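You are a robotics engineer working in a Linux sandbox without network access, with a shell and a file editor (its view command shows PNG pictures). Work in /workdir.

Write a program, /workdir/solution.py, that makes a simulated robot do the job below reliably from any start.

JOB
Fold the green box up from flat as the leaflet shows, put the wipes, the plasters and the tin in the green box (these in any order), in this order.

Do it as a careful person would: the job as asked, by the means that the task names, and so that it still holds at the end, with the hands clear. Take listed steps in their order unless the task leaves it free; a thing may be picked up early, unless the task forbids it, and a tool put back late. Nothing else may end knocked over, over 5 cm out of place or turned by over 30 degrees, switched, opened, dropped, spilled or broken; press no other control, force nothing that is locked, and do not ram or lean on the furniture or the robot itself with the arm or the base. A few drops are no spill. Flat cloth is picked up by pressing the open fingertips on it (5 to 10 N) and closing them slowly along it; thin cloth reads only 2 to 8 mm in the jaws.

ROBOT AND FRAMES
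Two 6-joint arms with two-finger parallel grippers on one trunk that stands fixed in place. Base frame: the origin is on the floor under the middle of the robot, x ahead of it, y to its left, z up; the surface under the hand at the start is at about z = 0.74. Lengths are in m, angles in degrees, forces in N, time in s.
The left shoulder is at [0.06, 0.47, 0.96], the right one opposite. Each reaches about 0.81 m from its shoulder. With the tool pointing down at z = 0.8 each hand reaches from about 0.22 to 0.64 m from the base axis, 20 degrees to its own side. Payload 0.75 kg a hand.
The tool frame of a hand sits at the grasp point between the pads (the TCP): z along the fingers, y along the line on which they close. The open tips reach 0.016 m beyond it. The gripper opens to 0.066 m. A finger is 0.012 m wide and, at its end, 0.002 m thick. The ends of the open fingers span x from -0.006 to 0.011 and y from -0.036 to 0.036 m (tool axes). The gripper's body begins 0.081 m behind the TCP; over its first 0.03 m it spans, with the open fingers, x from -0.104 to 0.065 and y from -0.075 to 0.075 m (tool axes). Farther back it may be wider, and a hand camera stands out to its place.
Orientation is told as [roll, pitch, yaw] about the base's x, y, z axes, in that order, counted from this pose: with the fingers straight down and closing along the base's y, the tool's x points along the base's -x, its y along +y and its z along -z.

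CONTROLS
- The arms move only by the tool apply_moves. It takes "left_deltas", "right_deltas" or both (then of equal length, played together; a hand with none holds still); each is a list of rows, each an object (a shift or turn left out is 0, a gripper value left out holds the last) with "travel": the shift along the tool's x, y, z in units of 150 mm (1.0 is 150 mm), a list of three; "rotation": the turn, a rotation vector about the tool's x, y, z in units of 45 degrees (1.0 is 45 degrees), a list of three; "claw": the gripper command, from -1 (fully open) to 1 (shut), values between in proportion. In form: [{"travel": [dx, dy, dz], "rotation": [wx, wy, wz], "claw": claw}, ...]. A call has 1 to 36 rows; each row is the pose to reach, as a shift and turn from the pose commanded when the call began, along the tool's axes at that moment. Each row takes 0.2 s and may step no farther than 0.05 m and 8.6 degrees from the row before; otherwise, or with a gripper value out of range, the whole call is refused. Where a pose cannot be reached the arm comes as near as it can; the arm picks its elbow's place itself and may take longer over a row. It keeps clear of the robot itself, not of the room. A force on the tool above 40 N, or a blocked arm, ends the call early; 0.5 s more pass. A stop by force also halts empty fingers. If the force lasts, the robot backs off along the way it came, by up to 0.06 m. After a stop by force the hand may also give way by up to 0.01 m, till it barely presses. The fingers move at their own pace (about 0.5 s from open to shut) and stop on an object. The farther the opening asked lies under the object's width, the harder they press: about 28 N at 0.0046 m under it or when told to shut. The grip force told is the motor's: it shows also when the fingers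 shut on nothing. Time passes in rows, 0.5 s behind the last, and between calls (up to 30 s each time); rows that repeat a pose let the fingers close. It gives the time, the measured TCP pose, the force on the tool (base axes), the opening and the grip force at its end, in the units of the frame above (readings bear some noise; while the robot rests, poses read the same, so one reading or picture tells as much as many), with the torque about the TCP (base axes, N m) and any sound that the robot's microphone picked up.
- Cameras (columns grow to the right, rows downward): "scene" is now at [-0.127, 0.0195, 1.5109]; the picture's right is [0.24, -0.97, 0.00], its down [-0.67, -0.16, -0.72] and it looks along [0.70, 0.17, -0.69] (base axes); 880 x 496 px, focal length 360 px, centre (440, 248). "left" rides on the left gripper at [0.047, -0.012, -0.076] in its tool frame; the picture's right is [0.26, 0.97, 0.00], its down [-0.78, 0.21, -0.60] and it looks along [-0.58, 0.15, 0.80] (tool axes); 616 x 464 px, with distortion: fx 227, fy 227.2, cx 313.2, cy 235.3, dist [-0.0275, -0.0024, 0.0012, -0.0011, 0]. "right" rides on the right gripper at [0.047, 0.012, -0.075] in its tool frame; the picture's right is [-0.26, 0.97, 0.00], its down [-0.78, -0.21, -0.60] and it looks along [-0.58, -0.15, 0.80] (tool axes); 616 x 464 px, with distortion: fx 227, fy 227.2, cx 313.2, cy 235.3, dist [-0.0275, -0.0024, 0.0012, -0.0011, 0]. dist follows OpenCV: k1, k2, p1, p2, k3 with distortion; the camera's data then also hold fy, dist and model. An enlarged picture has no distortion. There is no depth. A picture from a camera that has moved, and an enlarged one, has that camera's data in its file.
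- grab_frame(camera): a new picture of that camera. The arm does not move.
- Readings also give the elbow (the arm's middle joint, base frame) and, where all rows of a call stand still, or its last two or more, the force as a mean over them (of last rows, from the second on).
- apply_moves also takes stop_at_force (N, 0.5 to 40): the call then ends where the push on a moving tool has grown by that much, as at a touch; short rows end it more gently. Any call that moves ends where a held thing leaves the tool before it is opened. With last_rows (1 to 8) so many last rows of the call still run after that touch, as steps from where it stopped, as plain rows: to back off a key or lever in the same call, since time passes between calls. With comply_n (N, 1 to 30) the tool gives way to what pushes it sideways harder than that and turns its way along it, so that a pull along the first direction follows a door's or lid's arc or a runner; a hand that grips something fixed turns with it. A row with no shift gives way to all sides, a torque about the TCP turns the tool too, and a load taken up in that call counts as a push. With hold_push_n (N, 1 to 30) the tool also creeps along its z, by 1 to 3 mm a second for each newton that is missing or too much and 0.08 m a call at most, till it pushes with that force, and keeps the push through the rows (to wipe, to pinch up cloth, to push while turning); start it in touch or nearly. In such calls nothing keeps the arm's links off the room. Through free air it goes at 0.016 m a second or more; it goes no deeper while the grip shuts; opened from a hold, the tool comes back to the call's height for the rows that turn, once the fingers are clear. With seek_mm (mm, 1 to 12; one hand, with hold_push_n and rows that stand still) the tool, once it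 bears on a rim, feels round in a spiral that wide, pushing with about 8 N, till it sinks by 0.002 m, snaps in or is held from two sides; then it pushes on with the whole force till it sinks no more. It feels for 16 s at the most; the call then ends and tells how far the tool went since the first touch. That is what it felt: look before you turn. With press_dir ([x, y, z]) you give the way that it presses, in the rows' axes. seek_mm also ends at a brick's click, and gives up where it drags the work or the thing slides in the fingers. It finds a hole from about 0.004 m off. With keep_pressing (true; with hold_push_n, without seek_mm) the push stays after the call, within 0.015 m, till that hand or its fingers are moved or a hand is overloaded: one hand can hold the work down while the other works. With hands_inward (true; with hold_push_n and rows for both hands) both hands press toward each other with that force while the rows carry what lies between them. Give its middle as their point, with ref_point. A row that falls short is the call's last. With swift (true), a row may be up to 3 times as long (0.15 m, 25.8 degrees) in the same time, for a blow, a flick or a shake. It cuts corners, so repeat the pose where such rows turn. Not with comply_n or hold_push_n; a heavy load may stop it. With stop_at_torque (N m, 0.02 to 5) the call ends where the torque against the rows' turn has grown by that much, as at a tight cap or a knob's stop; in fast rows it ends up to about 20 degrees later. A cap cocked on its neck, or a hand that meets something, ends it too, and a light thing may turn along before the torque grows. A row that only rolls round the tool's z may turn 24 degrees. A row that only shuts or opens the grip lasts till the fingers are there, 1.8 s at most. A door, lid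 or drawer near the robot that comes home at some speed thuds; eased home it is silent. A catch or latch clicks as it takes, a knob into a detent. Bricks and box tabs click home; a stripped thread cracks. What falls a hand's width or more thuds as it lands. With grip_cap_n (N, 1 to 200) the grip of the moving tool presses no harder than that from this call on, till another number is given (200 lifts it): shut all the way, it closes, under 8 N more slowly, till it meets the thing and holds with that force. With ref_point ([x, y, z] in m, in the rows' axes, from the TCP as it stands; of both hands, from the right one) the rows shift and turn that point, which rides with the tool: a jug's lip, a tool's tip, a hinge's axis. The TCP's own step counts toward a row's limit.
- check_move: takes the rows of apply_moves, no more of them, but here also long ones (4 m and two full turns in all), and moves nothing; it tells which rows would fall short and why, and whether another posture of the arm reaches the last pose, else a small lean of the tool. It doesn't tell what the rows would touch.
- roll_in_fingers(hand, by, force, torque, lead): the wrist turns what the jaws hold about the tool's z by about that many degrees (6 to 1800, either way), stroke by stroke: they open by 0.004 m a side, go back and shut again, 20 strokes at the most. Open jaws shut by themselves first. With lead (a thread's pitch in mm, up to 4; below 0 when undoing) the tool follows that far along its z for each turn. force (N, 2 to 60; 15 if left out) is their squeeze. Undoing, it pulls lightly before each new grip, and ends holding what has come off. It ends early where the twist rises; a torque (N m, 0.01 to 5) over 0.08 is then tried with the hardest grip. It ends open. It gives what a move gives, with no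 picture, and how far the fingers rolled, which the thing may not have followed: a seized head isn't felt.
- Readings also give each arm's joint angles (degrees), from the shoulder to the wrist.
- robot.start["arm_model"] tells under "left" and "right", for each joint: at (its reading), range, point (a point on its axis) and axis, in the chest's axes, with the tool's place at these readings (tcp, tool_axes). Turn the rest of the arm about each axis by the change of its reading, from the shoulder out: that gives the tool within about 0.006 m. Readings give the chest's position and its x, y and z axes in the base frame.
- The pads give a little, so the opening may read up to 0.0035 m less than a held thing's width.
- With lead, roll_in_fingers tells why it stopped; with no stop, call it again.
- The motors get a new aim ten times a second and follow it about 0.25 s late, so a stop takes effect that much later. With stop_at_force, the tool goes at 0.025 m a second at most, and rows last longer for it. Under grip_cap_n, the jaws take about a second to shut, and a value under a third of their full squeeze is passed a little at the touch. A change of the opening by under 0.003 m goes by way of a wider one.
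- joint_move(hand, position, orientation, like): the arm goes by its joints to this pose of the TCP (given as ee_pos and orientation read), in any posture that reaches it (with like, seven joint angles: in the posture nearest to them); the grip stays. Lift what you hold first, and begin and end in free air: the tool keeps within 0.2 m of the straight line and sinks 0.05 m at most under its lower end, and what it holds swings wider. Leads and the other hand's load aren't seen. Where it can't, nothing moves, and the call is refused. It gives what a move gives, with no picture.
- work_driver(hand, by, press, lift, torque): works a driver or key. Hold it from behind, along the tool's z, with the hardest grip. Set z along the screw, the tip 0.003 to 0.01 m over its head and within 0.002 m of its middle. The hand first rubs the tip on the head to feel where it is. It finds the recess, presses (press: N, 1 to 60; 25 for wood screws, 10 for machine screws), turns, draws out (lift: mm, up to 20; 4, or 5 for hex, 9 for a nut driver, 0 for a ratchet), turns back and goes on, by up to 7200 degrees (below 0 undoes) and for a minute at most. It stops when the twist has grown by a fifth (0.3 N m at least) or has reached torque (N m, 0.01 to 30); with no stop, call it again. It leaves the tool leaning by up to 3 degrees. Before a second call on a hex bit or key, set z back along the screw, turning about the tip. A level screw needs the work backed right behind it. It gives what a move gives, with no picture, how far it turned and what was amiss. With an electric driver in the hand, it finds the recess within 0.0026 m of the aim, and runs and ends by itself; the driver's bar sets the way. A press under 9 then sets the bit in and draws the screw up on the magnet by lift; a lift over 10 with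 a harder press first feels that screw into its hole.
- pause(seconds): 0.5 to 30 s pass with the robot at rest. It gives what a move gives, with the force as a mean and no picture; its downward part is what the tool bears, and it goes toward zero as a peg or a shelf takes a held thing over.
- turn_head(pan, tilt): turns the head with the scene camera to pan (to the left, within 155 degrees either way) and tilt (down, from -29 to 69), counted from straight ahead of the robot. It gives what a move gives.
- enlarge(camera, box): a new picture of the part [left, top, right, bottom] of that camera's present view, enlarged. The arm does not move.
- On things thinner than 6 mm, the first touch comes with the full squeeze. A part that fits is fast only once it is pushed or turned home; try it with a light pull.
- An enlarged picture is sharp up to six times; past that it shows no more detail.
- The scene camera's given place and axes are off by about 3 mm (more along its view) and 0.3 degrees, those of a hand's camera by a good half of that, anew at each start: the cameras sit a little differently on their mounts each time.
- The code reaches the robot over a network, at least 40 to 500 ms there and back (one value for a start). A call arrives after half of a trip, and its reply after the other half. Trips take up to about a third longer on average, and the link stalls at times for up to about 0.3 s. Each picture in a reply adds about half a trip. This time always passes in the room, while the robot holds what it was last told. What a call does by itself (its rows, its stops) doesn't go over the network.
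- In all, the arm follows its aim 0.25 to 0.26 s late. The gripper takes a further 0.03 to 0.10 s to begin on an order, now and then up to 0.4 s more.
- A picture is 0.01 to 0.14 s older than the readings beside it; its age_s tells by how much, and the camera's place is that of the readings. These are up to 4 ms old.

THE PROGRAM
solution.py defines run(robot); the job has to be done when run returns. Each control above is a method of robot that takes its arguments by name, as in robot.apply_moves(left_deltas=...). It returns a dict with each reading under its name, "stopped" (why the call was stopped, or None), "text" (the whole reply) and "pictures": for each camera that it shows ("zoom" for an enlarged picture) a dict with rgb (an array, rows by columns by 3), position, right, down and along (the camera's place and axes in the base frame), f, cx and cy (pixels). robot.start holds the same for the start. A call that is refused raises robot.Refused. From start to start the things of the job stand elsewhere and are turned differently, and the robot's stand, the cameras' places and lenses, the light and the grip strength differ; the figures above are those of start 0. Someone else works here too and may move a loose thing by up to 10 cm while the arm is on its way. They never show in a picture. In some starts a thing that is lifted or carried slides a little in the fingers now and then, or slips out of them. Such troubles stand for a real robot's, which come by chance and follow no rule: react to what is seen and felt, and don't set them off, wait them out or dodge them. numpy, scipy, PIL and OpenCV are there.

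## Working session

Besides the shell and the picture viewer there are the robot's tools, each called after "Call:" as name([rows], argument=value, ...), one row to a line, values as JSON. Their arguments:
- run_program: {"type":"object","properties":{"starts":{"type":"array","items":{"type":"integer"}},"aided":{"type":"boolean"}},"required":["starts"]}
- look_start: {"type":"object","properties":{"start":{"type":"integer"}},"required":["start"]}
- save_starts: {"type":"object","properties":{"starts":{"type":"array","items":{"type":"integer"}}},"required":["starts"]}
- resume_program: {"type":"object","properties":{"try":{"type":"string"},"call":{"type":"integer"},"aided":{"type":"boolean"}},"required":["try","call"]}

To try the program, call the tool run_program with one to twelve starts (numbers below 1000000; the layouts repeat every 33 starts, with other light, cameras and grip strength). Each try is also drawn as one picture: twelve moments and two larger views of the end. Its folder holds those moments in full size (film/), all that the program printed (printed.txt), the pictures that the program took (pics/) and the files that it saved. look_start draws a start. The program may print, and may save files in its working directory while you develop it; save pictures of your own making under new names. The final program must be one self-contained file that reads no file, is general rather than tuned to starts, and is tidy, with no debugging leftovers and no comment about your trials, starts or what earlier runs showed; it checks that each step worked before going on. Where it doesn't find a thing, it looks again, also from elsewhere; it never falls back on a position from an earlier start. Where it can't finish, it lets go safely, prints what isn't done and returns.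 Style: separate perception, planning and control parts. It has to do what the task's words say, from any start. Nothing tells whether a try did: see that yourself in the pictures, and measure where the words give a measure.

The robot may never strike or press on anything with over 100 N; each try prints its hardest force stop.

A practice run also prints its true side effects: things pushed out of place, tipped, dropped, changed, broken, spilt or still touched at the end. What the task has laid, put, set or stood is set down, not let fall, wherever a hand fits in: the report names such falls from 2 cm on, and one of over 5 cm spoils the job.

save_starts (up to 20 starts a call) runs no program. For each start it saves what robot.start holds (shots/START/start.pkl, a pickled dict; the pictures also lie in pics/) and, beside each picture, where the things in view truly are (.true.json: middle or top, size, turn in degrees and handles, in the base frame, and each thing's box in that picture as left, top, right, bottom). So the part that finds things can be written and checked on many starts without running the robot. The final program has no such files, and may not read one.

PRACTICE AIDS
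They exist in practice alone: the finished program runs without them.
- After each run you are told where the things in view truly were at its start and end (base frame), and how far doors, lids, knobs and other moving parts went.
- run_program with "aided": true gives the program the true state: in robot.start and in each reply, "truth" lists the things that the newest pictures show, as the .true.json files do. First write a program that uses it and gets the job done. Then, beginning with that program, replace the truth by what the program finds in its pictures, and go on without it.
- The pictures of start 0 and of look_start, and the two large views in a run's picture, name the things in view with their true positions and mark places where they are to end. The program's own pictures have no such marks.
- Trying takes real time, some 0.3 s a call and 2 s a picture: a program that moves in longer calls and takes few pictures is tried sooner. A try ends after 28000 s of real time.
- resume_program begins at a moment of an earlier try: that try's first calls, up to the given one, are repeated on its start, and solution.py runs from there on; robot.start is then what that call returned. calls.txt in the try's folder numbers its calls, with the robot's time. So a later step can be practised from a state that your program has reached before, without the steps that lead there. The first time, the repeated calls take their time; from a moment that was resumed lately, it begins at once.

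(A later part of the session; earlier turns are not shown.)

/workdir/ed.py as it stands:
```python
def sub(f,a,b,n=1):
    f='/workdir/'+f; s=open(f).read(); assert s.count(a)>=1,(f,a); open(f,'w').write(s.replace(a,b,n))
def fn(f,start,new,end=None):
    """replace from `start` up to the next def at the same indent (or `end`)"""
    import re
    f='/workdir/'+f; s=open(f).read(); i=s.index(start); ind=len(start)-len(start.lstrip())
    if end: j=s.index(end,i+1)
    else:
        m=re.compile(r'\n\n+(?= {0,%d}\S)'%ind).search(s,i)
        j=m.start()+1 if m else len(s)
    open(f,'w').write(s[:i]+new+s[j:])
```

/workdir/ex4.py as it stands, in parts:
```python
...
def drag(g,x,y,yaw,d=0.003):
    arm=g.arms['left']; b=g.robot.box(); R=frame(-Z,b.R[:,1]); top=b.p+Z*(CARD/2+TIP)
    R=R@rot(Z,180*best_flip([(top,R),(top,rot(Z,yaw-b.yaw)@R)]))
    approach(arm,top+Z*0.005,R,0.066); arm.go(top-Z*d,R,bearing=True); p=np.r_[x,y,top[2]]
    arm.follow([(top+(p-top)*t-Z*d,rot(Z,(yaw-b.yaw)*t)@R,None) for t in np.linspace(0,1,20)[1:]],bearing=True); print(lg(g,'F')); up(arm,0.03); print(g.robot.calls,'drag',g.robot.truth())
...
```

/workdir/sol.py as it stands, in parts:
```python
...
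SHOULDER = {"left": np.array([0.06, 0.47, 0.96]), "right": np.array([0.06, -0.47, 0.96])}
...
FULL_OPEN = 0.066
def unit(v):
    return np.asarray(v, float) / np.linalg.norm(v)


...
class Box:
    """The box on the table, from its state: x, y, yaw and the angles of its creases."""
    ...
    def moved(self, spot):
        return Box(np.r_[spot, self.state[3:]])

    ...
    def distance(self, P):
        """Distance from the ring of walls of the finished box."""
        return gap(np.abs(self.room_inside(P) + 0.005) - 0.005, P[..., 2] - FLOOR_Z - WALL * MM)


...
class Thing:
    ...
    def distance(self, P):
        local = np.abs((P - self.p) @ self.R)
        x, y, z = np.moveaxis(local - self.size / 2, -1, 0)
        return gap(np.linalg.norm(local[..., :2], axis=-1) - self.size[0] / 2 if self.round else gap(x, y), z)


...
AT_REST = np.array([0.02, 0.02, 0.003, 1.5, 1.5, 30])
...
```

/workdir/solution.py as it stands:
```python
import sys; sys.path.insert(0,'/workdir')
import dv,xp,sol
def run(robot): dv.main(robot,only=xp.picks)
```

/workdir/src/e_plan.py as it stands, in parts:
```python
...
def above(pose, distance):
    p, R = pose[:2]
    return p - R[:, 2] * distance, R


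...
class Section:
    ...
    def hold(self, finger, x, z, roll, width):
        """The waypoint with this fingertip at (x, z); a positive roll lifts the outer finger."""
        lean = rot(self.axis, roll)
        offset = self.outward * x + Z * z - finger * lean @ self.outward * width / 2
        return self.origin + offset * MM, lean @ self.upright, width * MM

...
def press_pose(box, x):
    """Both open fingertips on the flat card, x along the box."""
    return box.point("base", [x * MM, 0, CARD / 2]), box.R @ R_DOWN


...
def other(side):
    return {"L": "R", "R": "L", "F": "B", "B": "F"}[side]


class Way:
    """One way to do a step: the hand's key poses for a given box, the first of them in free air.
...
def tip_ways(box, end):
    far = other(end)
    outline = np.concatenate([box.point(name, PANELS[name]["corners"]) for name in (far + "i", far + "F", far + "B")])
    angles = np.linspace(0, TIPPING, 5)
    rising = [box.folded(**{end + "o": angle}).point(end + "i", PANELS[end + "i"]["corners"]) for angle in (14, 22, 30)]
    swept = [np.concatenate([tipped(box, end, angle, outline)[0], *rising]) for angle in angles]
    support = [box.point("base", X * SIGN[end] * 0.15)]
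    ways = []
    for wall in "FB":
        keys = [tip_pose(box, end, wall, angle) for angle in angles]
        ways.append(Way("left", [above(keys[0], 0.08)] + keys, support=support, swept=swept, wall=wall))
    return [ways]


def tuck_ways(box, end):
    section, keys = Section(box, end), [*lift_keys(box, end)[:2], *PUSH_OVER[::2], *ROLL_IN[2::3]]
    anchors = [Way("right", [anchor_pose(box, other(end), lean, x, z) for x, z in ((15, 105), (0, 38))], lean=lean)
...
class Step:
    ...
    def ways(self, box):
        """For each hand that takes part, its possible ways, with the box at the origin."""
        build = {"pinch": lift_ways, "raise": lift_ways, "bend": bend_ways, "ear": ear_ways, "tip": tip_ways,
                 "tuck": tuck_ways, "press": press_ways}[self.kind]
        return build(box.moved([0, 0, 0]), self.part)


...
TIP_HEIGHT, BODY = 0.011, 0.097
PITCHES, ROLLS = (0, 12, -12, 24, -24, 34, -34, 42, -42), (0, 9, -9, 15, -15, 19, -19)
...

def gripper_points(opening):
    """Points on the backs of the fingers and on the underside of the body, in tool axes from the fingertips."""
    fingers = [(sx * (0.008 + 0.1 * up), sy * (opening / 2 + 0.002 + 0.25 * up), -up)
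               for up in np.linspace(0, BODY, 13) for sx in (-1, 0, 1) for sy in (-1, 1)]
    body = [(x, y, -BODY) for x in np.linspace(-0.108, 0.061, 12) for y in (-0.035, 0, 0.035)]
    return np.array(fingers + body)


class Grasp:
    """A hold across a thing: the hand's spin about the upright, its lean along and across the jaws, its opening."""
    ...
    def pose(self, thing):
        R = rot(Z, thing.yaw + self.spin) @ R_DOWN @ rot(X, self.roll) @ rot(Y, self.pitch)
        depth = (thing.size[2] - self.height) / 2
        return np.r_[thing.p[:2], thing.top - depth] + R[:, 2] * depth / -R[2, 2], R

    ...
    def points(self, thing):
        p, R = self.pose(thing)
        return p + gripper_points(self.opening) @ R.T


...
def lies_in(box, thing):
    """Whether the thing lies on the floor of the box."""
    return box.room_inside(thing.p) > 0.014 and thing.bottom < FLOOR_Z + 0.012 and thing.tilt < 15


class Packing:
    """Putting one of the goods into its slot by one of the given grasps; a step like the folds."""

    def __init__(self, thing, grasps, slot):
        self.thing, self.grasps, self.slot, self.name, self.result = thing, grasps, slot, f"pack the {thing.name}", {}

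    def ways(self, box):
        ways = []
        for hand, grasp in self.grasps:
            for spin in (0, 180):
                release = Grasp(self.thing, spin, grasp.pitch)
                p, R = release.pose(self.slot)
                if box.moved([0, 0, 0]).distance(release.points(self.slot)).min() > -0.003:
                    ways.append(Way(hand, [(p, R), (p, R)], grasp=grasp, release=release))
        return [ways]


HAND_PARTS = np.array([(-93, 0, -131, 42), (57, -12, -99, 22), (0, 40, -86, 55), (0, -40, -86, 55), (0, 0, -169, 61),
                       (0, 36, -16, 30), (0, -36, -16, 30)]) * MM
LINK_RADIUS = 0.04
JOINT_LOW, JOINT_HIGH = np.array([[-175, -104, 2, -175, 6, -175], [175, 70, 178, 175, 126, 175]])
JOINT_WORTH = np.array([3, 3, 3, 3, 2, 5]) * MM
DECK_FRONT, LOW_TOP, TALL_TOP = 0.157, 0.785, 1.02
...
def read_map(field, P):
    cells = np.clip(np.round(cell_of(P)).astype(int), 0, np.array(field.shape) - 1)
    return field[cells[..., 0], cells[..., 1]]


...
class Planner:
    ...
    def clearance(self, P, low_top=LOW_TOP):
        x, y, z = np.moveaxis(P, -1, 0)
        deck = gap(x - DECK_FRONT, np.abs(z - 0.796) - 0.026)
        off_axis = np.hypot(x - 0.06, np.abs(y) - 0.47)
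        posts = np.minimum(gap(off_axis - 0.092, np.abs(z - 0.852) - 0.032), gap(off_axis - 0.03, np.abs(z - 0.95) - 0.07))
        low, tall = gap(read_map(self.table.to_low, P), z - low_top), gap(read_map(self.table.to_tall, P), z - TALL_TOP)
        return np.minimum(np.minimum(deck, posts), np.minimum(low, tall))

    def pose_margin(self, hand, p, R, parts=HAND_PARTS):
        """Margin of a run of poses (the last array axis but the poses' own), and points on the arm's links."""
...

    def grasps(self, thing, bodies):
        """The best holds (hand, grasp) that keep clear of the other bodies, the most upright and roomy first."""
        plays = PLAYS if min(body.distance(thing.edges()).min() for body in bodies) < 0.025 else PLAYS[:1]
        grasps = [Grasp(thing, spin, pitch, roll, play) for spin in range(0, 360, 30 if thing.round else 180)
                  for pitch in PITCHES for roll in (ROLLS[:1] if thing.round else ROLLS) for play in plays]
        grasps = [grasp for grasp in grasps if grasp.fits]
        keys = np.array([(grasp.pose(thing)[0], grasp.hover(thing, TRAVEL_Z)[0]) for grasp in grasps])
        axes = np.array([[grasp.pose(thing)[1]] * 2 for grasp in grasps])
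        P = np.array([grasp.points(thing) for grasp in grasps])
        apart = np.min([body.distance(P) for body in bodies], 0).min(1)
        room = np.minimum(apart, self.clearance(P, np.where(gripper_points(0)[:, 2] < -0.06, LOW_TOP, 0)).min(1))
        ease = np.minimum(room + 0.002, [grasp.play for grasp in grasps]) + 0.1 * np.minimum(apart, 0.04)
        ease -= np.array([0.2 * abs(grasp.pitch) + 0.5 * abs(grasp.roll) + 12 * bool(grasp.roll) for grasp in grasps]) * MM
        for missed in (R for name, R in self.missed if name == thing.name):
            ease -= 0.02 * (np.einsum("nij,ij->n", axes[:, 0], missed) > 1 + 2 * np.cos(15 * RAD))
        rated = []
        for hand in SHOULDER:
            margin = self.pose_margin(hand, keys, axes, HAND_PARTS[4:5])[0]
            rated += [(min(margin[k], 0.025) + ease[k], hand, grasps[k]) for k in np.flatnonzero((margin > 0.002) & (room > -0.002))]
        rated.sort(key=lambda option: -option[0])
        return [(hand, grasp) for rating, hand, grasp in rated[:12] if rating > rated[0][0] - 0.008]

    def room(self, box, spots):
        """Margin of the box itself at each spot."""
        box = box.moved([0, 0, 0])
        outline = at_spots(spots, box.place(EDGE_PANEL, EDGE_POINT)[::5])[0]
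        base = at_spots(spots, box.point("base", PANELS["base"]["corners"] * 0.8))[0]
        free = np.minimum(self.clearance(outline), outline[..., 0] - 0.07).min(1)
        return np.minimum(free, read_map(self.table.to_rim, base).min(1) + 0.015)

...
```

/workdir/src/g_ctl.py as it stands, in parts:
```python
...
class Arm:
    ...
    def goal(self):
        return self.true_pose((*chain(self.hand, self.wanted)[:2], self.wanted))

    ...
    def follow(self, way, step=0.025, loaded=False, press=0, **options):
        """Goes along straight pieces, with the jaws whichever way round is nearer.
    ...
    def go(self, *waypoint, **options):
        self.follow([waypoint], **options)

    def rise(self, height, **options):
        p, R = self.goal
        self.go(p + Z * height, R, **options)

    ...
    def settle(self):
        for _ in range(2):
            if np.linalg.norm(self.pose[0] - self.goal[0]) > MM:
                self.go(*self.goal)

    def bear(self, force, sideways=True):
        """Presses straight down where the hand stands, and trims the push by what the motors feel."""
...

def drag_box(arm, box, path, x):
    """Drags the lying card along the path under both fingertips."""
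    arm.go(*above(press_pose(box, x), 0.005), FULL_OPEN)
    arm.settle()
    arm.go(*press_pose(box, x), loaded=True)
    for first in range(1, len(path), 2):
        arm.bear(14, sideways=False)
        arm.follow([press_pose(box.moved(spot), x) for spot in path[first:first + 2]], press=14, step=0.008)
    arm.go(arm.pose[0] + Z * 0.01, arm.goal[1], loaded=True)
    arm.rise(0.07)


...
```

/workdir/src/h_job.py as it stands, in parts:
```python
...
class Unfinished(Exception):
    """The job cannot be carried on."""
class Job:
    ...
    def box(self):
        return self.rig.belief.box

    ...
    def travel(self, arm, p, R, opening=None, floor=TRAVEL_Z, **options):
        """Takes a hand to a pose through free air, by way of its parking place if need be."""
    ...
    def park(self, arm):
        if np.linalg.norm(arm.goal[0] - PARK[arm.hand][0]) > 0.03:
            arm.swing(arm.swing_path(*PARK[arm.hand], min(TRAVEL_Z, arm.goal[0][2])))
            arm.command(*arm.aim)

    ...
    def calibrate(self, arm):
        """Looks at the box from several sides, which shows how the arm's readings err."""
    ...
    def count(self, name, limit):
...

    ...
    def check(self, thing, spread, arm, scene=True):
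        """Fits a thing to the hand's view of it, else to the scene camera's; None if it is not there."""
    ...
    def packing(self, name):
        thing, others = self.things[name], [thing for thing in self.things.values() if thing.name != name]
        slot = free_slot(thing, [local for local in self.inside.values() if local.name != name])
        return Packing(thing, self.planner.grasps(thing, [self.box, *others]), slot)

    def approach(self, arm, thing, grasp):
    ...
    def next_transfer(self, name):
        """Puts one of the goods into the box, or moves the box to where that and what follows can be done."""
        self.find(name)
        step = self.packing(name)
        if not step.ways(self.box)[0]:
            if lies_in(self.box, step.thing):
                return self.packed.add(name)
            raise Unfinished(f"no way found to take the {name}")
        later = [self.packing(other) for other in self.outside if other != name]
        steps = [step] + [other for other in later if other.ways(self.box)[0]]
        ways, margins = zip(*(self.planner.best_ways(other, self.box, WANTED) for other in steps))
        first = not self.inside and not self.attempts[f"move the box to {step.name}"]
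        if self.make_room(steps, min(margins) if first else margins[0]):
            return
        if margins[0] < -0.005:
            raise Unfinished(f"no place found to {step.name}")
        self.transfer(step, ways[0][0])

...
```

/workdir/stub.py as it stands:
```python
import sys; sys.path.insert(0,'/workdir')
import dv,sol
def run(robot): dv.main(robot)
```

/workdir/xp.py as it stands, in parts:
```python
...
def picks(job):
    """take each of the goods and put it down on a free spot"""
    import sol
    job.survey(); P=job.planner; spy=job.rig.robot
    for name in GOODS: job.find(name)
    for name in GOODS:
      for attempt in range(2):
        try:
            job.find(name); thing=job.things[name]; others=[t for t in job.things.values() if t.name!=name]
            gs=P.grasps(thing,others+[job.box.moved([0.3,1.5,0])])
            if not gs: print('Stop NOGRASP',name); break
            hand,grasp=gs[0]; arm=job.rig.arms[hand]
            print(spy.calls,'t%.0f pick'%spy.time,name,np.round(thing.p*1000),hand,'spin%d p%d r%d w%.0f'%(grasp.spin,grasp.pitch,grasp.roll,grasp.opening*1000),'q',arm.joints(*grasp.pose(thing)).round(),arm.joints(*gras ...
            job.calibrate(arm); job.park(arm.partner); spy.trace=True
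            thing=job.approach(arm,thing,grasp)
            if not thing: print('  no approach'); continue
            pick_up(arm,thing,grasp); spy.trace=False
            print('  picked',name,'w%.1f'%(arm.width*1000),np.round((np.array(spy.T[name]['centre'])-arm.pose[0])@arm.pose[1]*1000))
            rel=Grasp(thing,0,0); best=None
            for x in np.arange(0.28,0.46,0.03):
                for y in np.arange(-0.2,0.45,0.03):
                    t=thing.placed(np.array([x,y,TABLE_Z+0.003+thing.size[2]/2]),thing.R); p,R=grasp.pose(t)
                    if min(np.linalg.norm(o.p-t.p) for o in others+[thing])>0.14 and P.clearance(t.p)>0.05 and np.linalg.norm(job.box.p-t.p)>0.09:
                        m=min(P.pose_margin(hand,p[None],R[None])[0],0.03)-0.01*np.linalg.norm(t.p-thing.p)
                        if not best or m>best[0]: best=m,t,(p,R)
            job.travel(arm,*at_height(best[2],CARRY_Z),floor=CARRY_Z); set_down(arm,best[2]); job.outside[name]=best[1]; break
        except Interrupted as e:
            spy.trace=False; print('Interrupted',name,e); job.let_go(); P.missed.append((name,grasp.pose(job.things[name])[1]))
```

View /workdir/v/a.png

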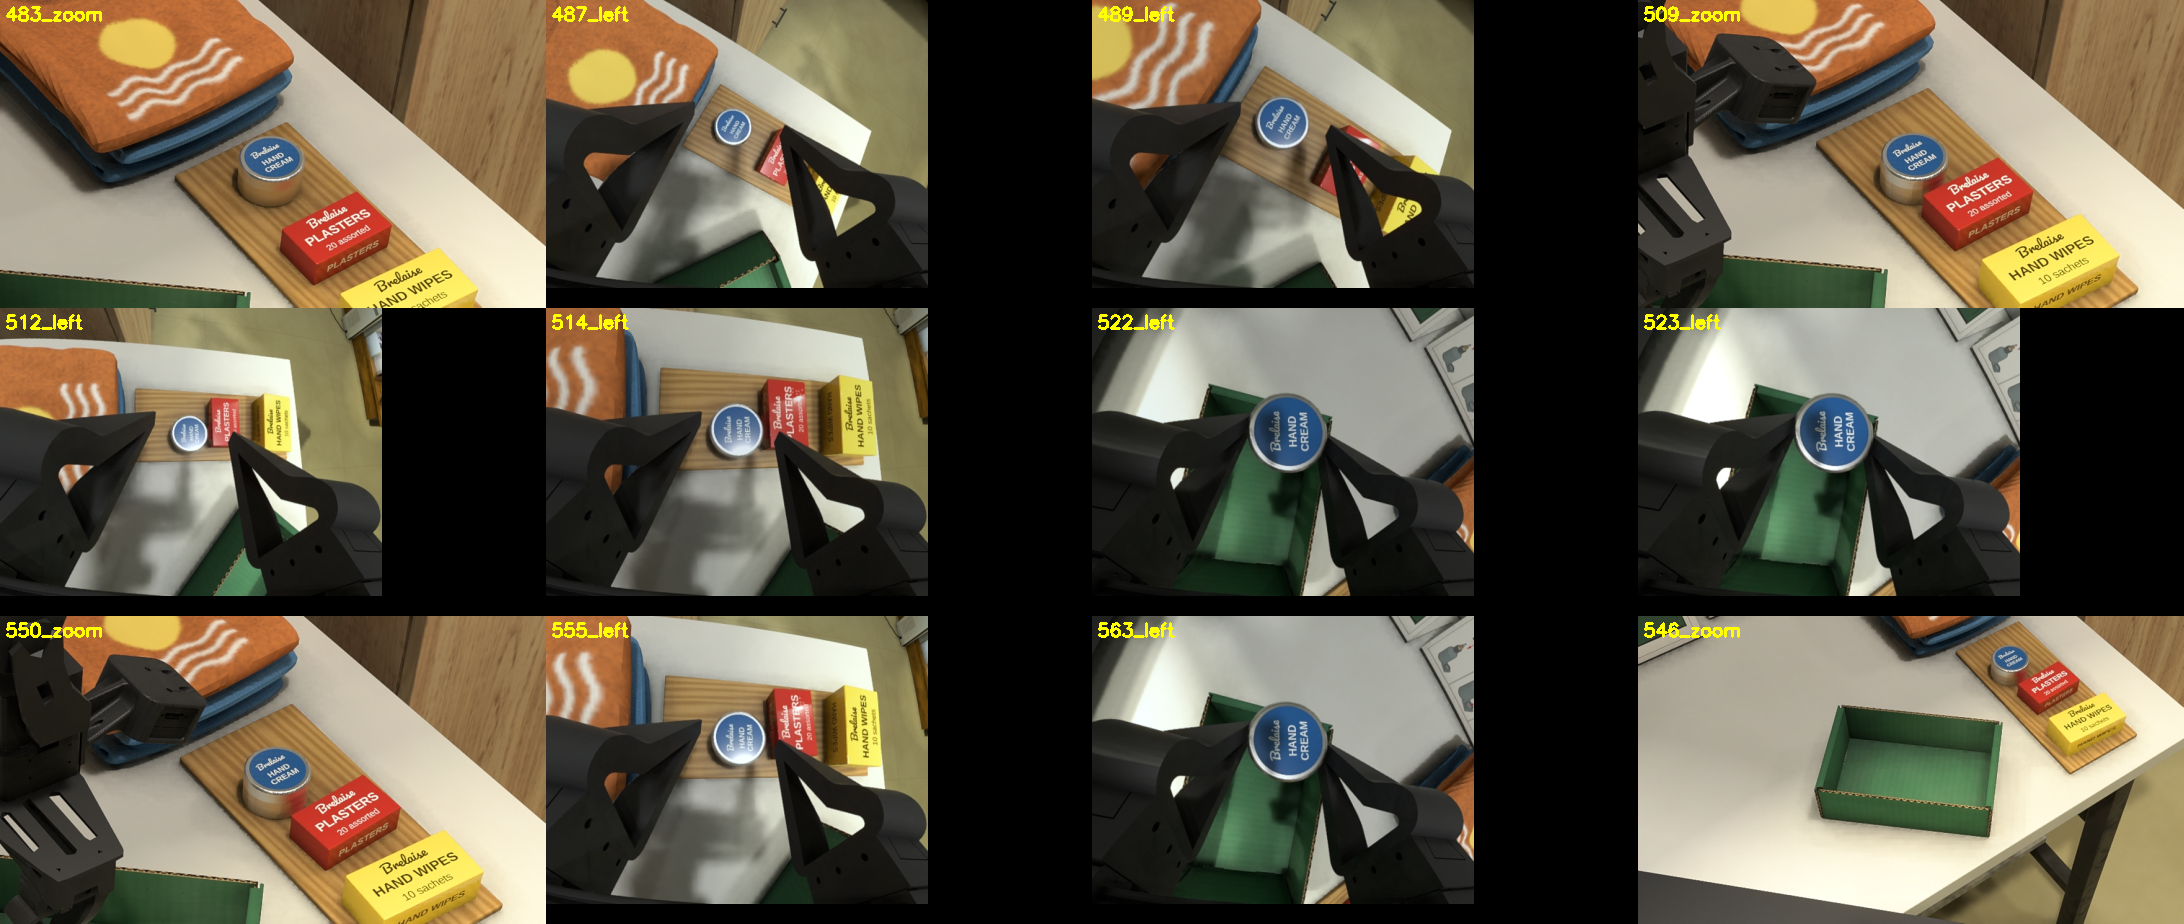

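```bash
cd /workdir; cat > e1.py <<'E'
from ed import *
fn('src/e_plan.py','def gripper_points(','''def gripper_points(opening):
    """Points on the backs of the fingers and round the gripper's body, in tool axes from the fingertips."""
    fingers = [(sx * (0.008 + 0.1 * up), sy * (opening / 2 + 0.002 + 0.25 * up), -up)
               for up in np.linspace(0, BODY, 13) for sx in (-1, 0, 1) for sy in (-1, 1)]
    underside = [(x, -BODY) for x in np.linspace(-0.108, 0.061, 20)]
    flanks = [(x, -BODY - up) for x in (-0.108, 0.061) for up in np.linspace(0.01, 0.09, 9)]
    return np.array(fingers + [(x, y, z) for x, z in underside + flanks for y in (-0.035, 0, 0.035)])
''')
sub('src/e_plan.py','''class Packing:
''','''def releases(slot, pitch):
    """The holds with this lean by which a thing can be set into its slot without the hand meeting a wall."""
    holds = [Grasp(slot, spin, pitch) for spin in (0, 180)]
    return [hold for hold in holds if Box(np.zeros(15)).distance(hold.points(slot)).min() > -0.002]


def pull_ways(thing, shift):
    """Ways to draw a thing along under both fingertips."""
    top = np.r_[thing.p[:2], thing.top]
    turns = [Grasp(thing, spin, pitch).pose(thing)[1] for pitch in PITCHES for spin in (90, 270)]
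    return [Way(hand, [(top, R), (top, R), (top + shift, R)]) for R in turns for hand in SHOULDER]


class Packing:
''')
sub('src/e_plan.py','''        ways = []
        for hand, grasp in self.grasps:
            for spin in (0, 180):
                release = Grasp(self.thing, spin, grasp.pitch)
                p, R = release.pose(self.slot)
                if box.moved([0, 0, 0]).distance(release.points(self.slot)).min() > -0.003:
                    ways.append(Way(hand, [(p, R), (p, R)], grasp=grasp, release=release))
        return [ways]
''','''        return [[Way(hand, [release.pose(self.slot)] * 2, grasp=grasp, release=release)
                 for hand, grasp in self.grasps for release in releases(self.slot, grasp.pitch)]]
''')
sub('src/e_plan.py','def grasps(self, thing, bodies):','def grasps(self, thing, bodies, pitches):')
sub('src/e_plan.py','for pitch in PITCHES for roll in (ROLLS[:1]','for pitch in pitches for roll in (ROLLS[:1]')
sub('src/e_plan.py','''        grasps = [grasp for grasp in grasps if grasp.fits]
''','''        if not (grasps := [grasp for grasp in grasps if grasp.fits]):
            return []
''')
sub('src/e_plan.py','''        room = np.minimum(apart, self.clearance(P, np.where(gripper_points(0)[:, 2] < -0.06, LOW_TOP, 0)).min(1))
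''','''        fingers = self.clearance(keys[:, :1] + FINGER_PARTS[:, :3] @ axes[:, 0].transpose(0, 2, 1), 0) - FINGER_PARTS[:, 3]
        body = self.clearance(P, np.where(gripper_points(0)[:, 2] < -0.06, LOW_TOP, 0))
        room = np.minimum.reduce([apart, body.min(1), fingers.min(1) - 0.008])
''')
sub('src/e_plan.py','self.pose_margin(hand, keys, axes, HAND_PARTS[4:5])[0]','self.pose_margin(hand, keys, axes, WRIST_PARTS)[0]')
sub('src/e_plan.py','LINK_RADIUS = 0.04\n','WRIST_PARTS, FINGER_PARTS, LINK_RADIUS = HAND_PARTS[4:5], HAND_PARTS[5:], 0.04\nMIDDLE, PULL = np.array([0.42, 0.0, 0.0]), 0.035\n')
sub('src/e_plan.py','''    def room(self, box, spots):
''','''    def pull(self, thing):
        """A way to draw a thing a little toward the middle of the table, or None."""
        for way in pull_ways(thing, unit((MIDDLE - thing.p) * [1, 0.3, 0]) * PULL):
            if self.pose_margin(way.hand, way.points, way.axes, HAND_PARTS[:5])[0] > 0.004:
                return way
        return None

    def room(self, box, spots):
''')
fn('src/g_ctl.py','def drag_box(','''def drag(arm, poses, opening, force):
    """Drags what lies under both fingertips through the poses."""
    arm.go(*above(poses[0], 0.005), opening)
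    arm.settle()
    arm.go(*poses[0], loaded=True)
    for first in range(1, len(poses), 2):
        arm.bear(force, sideways=False)
        arm.follow(poses[first:first + 2], press=force, step=0.008)
    arm.go(arm.pose[0] + Z * 0.01, arm.goal[1], loaded=True)
    arm.rise(0.07)


def drag_box(arm, box, path, x):
    drag(arm, [press_pose(box.moved(spot), x) for spot in path], FULL_OPEN, 14)
''')
sub('src/h_job.py','''        return Packing(thing, self.planner.grasps(thing, [self.box, *others]), slot)
''','''        pitches = [pitch for pitch in PITCHES if releases(slot, pitch)]
        return Packing(thing, self.planner.grasps(thing, [self.box, *others], pitches), slot)

    def pull_out(self, thing):
        """Draws one of the goods from a place where the jaws cannot get round it."""
        self.count(f"pulling the {thing.name} within reach", 3)
        if not (way := self.planner.pull(thing)):
            raise Unfinished(f"no way found to take the {thing.name}")
        arm = self.rig.arms[way.hand]
        self.calibrate(arm)
        self.park(arm.partner)
        self.travel(arm, way.points[0], way.axes[0], 0.03)
        if self.check(thing, AT_REST, arm):
            drag(arm, list(zip(way.points[1:], way.axes[1:])), 0.03, 9)
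''')
sub('src/h_job.py','''        if not step.ways(self.box)[0]:
            if lies_in(self.box, step.thing):
                return self.packed.add(name)
            raise Unfinished(f"no way found to take the {name}")
''','''        if not step.grasps:
            return self.packed.add(name) if lies_in(self.box, step.thing) else self.pull_out(step.thing)
''')
sub('src/h_job.py','if other.ways(self.box)[0]]','if other.grasps]')
sub('xp.py','gs=P.grasps(thing,others+[job.box.moved([0.3,1.5,0])])\n            if not gs: print(\'Stop NOGRASP\',name); break','gs=P.grasps(thing,others+[job.box.moved([0.3,1.5,0])],PITCHES)\n            if not gs: print(\'NOGRASP\',name); spy.trace=True; job.pull_out(thing); spy.trace=False; continue')
sub('xp.py','P.clearance(t.p)>0.05 and','P.clearance(t.p)>0.05 and read_map(P.table.to_rim,t.p)>0.04 and')
E
python3 e1.py; python3 build.py
(ONLY=g python3 t2.py $(seq 0 15) > v/p1.txt &); ONLY=g python3 t2.py $(seq 16 32) > v/p2.txt; sleep 5; cat v/p1.txt v/p2.txt | cut -c1-200 | sed 's/(58,-12)//;s/(4,15)//;s/(-48,0)//'
```

```text
0 6s t:l s270 p12 r0 m33/22  p:l s0 p-12 r0 m63/22  w:l s0 p-12 r0 m62/22 
1 6s t:l s150 p12 r0 m29/22  p:l s180 p12 r0 m25/22  w:l s0 p-24 r0 m37/22 
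2 7s >F(0.33,0.07,-63 m41) t:r s90 p0 r0 m32/22  p:r s0 p12 r0 m41/22  w:l s180 p-34 r0 m34/22 
3 6s t:l s0 p-34 r0 m34/22  p:l s0 p-34 r0 m32/22  w:r s0 p24 r0 m41/22 
4 5s t:r s90 p-34 r0 m39/22  p:l s180 p24 r0 m19/16  w:r s0 p0 r0 m79/22 
5 8s >F(0.31,0.11,-187 m43) t:l s0 p-34 r0 m40/22  p:l s0 p-24 r0 m25/22  w:r s0 p24 r0 m50/22 
6 8s >F(0.39,0.04,-62 m47) t:r s90 p0 r0 m80/22  p:r s0 p12 r0 m65/22  w:r s0 p24 r0 m40/22 
7 10s >F(0.36,0.04,-65 m46) t:r s90 p0 r0 m76/22  p:r s0 p12 r0 m49/22  w:r s0 p24 r0 m39/22 
8 8s >F(0.33,0.14,12 m41) t:l s0 p-34 r0 m36/22  p:l s0 p-24 r0 m23/22  w:r s0 p24 r0 m54/22 
9 7s >F(0.35,0.04,-270 m40) t:r s90 p-34 r0 m42/22  p:r s180 p12 r0 m31/22  w:r s0 p0 r0 m81/22 
10 10s >F(0.36,0.05,280 m43) t:r s90 p0 r0 m62/22  p:r s0 p24 r0 m47/22  NOGRASP wipes
11 6s t:l s0 p-34 r0 m27/22  p:l s180 p24 r0 m30/19  w:l s0 p-24 r0 m32/15 
12 8s >F(0.36,0.18,67 m48) t:l s0 p-24 r0 m24/22  p:l s0 p-24 r0 m28/22  w:l s0 p-34 r0 m39/22 
13 9s >F(0.33,0.06,92 m42) t:r s270 p24 r0 m27/22  p:r s180 p12 r0 m33/22  w:r s0 p0 r0 m78/22 
14 10s >B(0.33,0.02,-12 m40) t:r s270 p0 r0 m78/22  p:r s0 p0 r0 m24/22  w:r s0 p0 r19 m9/22 
15 7s >F(0.41,0.03,-428 m42) t:r s90 p0 r0 m45/22  p:r s0 p24 r0 m71/22  w:r s0 p24 r0 m51/22 
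16 9s >F(0.34,0.14,249 m54) t:l s330 p-24 r0 m37/22  p:l s0 p-24 r0 m41/22  w:l s0 p-24 r0 m26/22 
17 5s t:l s150 p12 r0 m33/22  p:l s0 p-12 r0 m42/22  w:l s0 p-12 r0 m38/22 
18 10s >F(0.33,0.14,9 m43) t:l s0 p-24 r0 m26/22  p:l s0 p-24 r0 m29/22  w:r s0 p24 r0 m55/22 
19 7s >F(0.33,0.03,-80 m41) t:r s90 p-24 r0 m21/22  p:r s180 p-12 r0 m23/22  w:r s180 p-24 r0 m72/22 
20 8s >F(0.31,0.14,157 m42) t:l s330 p-34 r0 m25/22  p:l s0 p-34 r0 m40/22  w:r s180 p-34 r0 m47/22 
21 8s >F(0.34,0.11,13 m42) t:l s0 p-42 r0 m24/22  p:l s0 p-34 r0 m19/22  w:r s0 p24 r0 m45/22 
22 8s >F(0.33,0.10,179 m40) t:l s0 p-42 r0 m29/22  p:l s0 p-42 r0 m30/22  w:r s0 p24 r0 m37/22 
23 8s >F(0.37,0.03,184 m40) t:r s90 p-24 r0 m31/22  p:r s180 p0 r0 m35/22  w:r s0 p-24 r0 m72/22 
24 8s t:r s90 p-24 r0 m22/22  p:r s180 p12 r0 m22/22  >F(0.33,0.04,-432 m44) w:r s180 p-24 r0 m71/22 
25 5s t:l s0 p-42 r0 m21/22  p:l s0 p-42 r0 m30/22  w:l s0 p-34 r0 m16/22 
26 8s >F(0.32,0.05,102 m44) t:r s90 p-34 r0 m40/22  p:r s180 p0 r0 m24/22  w:r s0 p0 r0 m80/22 
27 4s t:l s150 p24 r0 m27/22  p:l s0 p-24 r0 m42/22  w:l s0 p-24 r0 m36/22 
28 8s >F(0.34,0.03,281 m40) t:r s90 p-24 r0 m17/22  p:r s180 p12 r0 m23/22  w:r s180 p-24 r0 m65/22 
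29 6s t:r s270 p-12 r0 m77/22  p:l s180 p-42 r0 m21/17  >F(0.35,0.12,-111 m45) w:l s180 p-34 r0 m28/22 
30 8s >F(0.36,0.05,-69 m40) t:r s90 p-24 r0 m20/22  p:r s0 p-24 r0 m28/22  w:r s0 p24 r0 m62/22 
31 5s t:l s90 p0 r0 m47/22  p:l s0 p0 r0 m45/22  w:l s0 p0 r0 m36/22 
32 8s >F(0.33,0.11,-191 m40) t:l s0 p-34 r0 m37/22  p:l s0 p-34 r0 m35/22  w:r s0 p24 r0 m45/22 
```

```bash
cd /workdir; cp stub.py solution.py; python3 -c "import solution"
```

```text
(no output)
```

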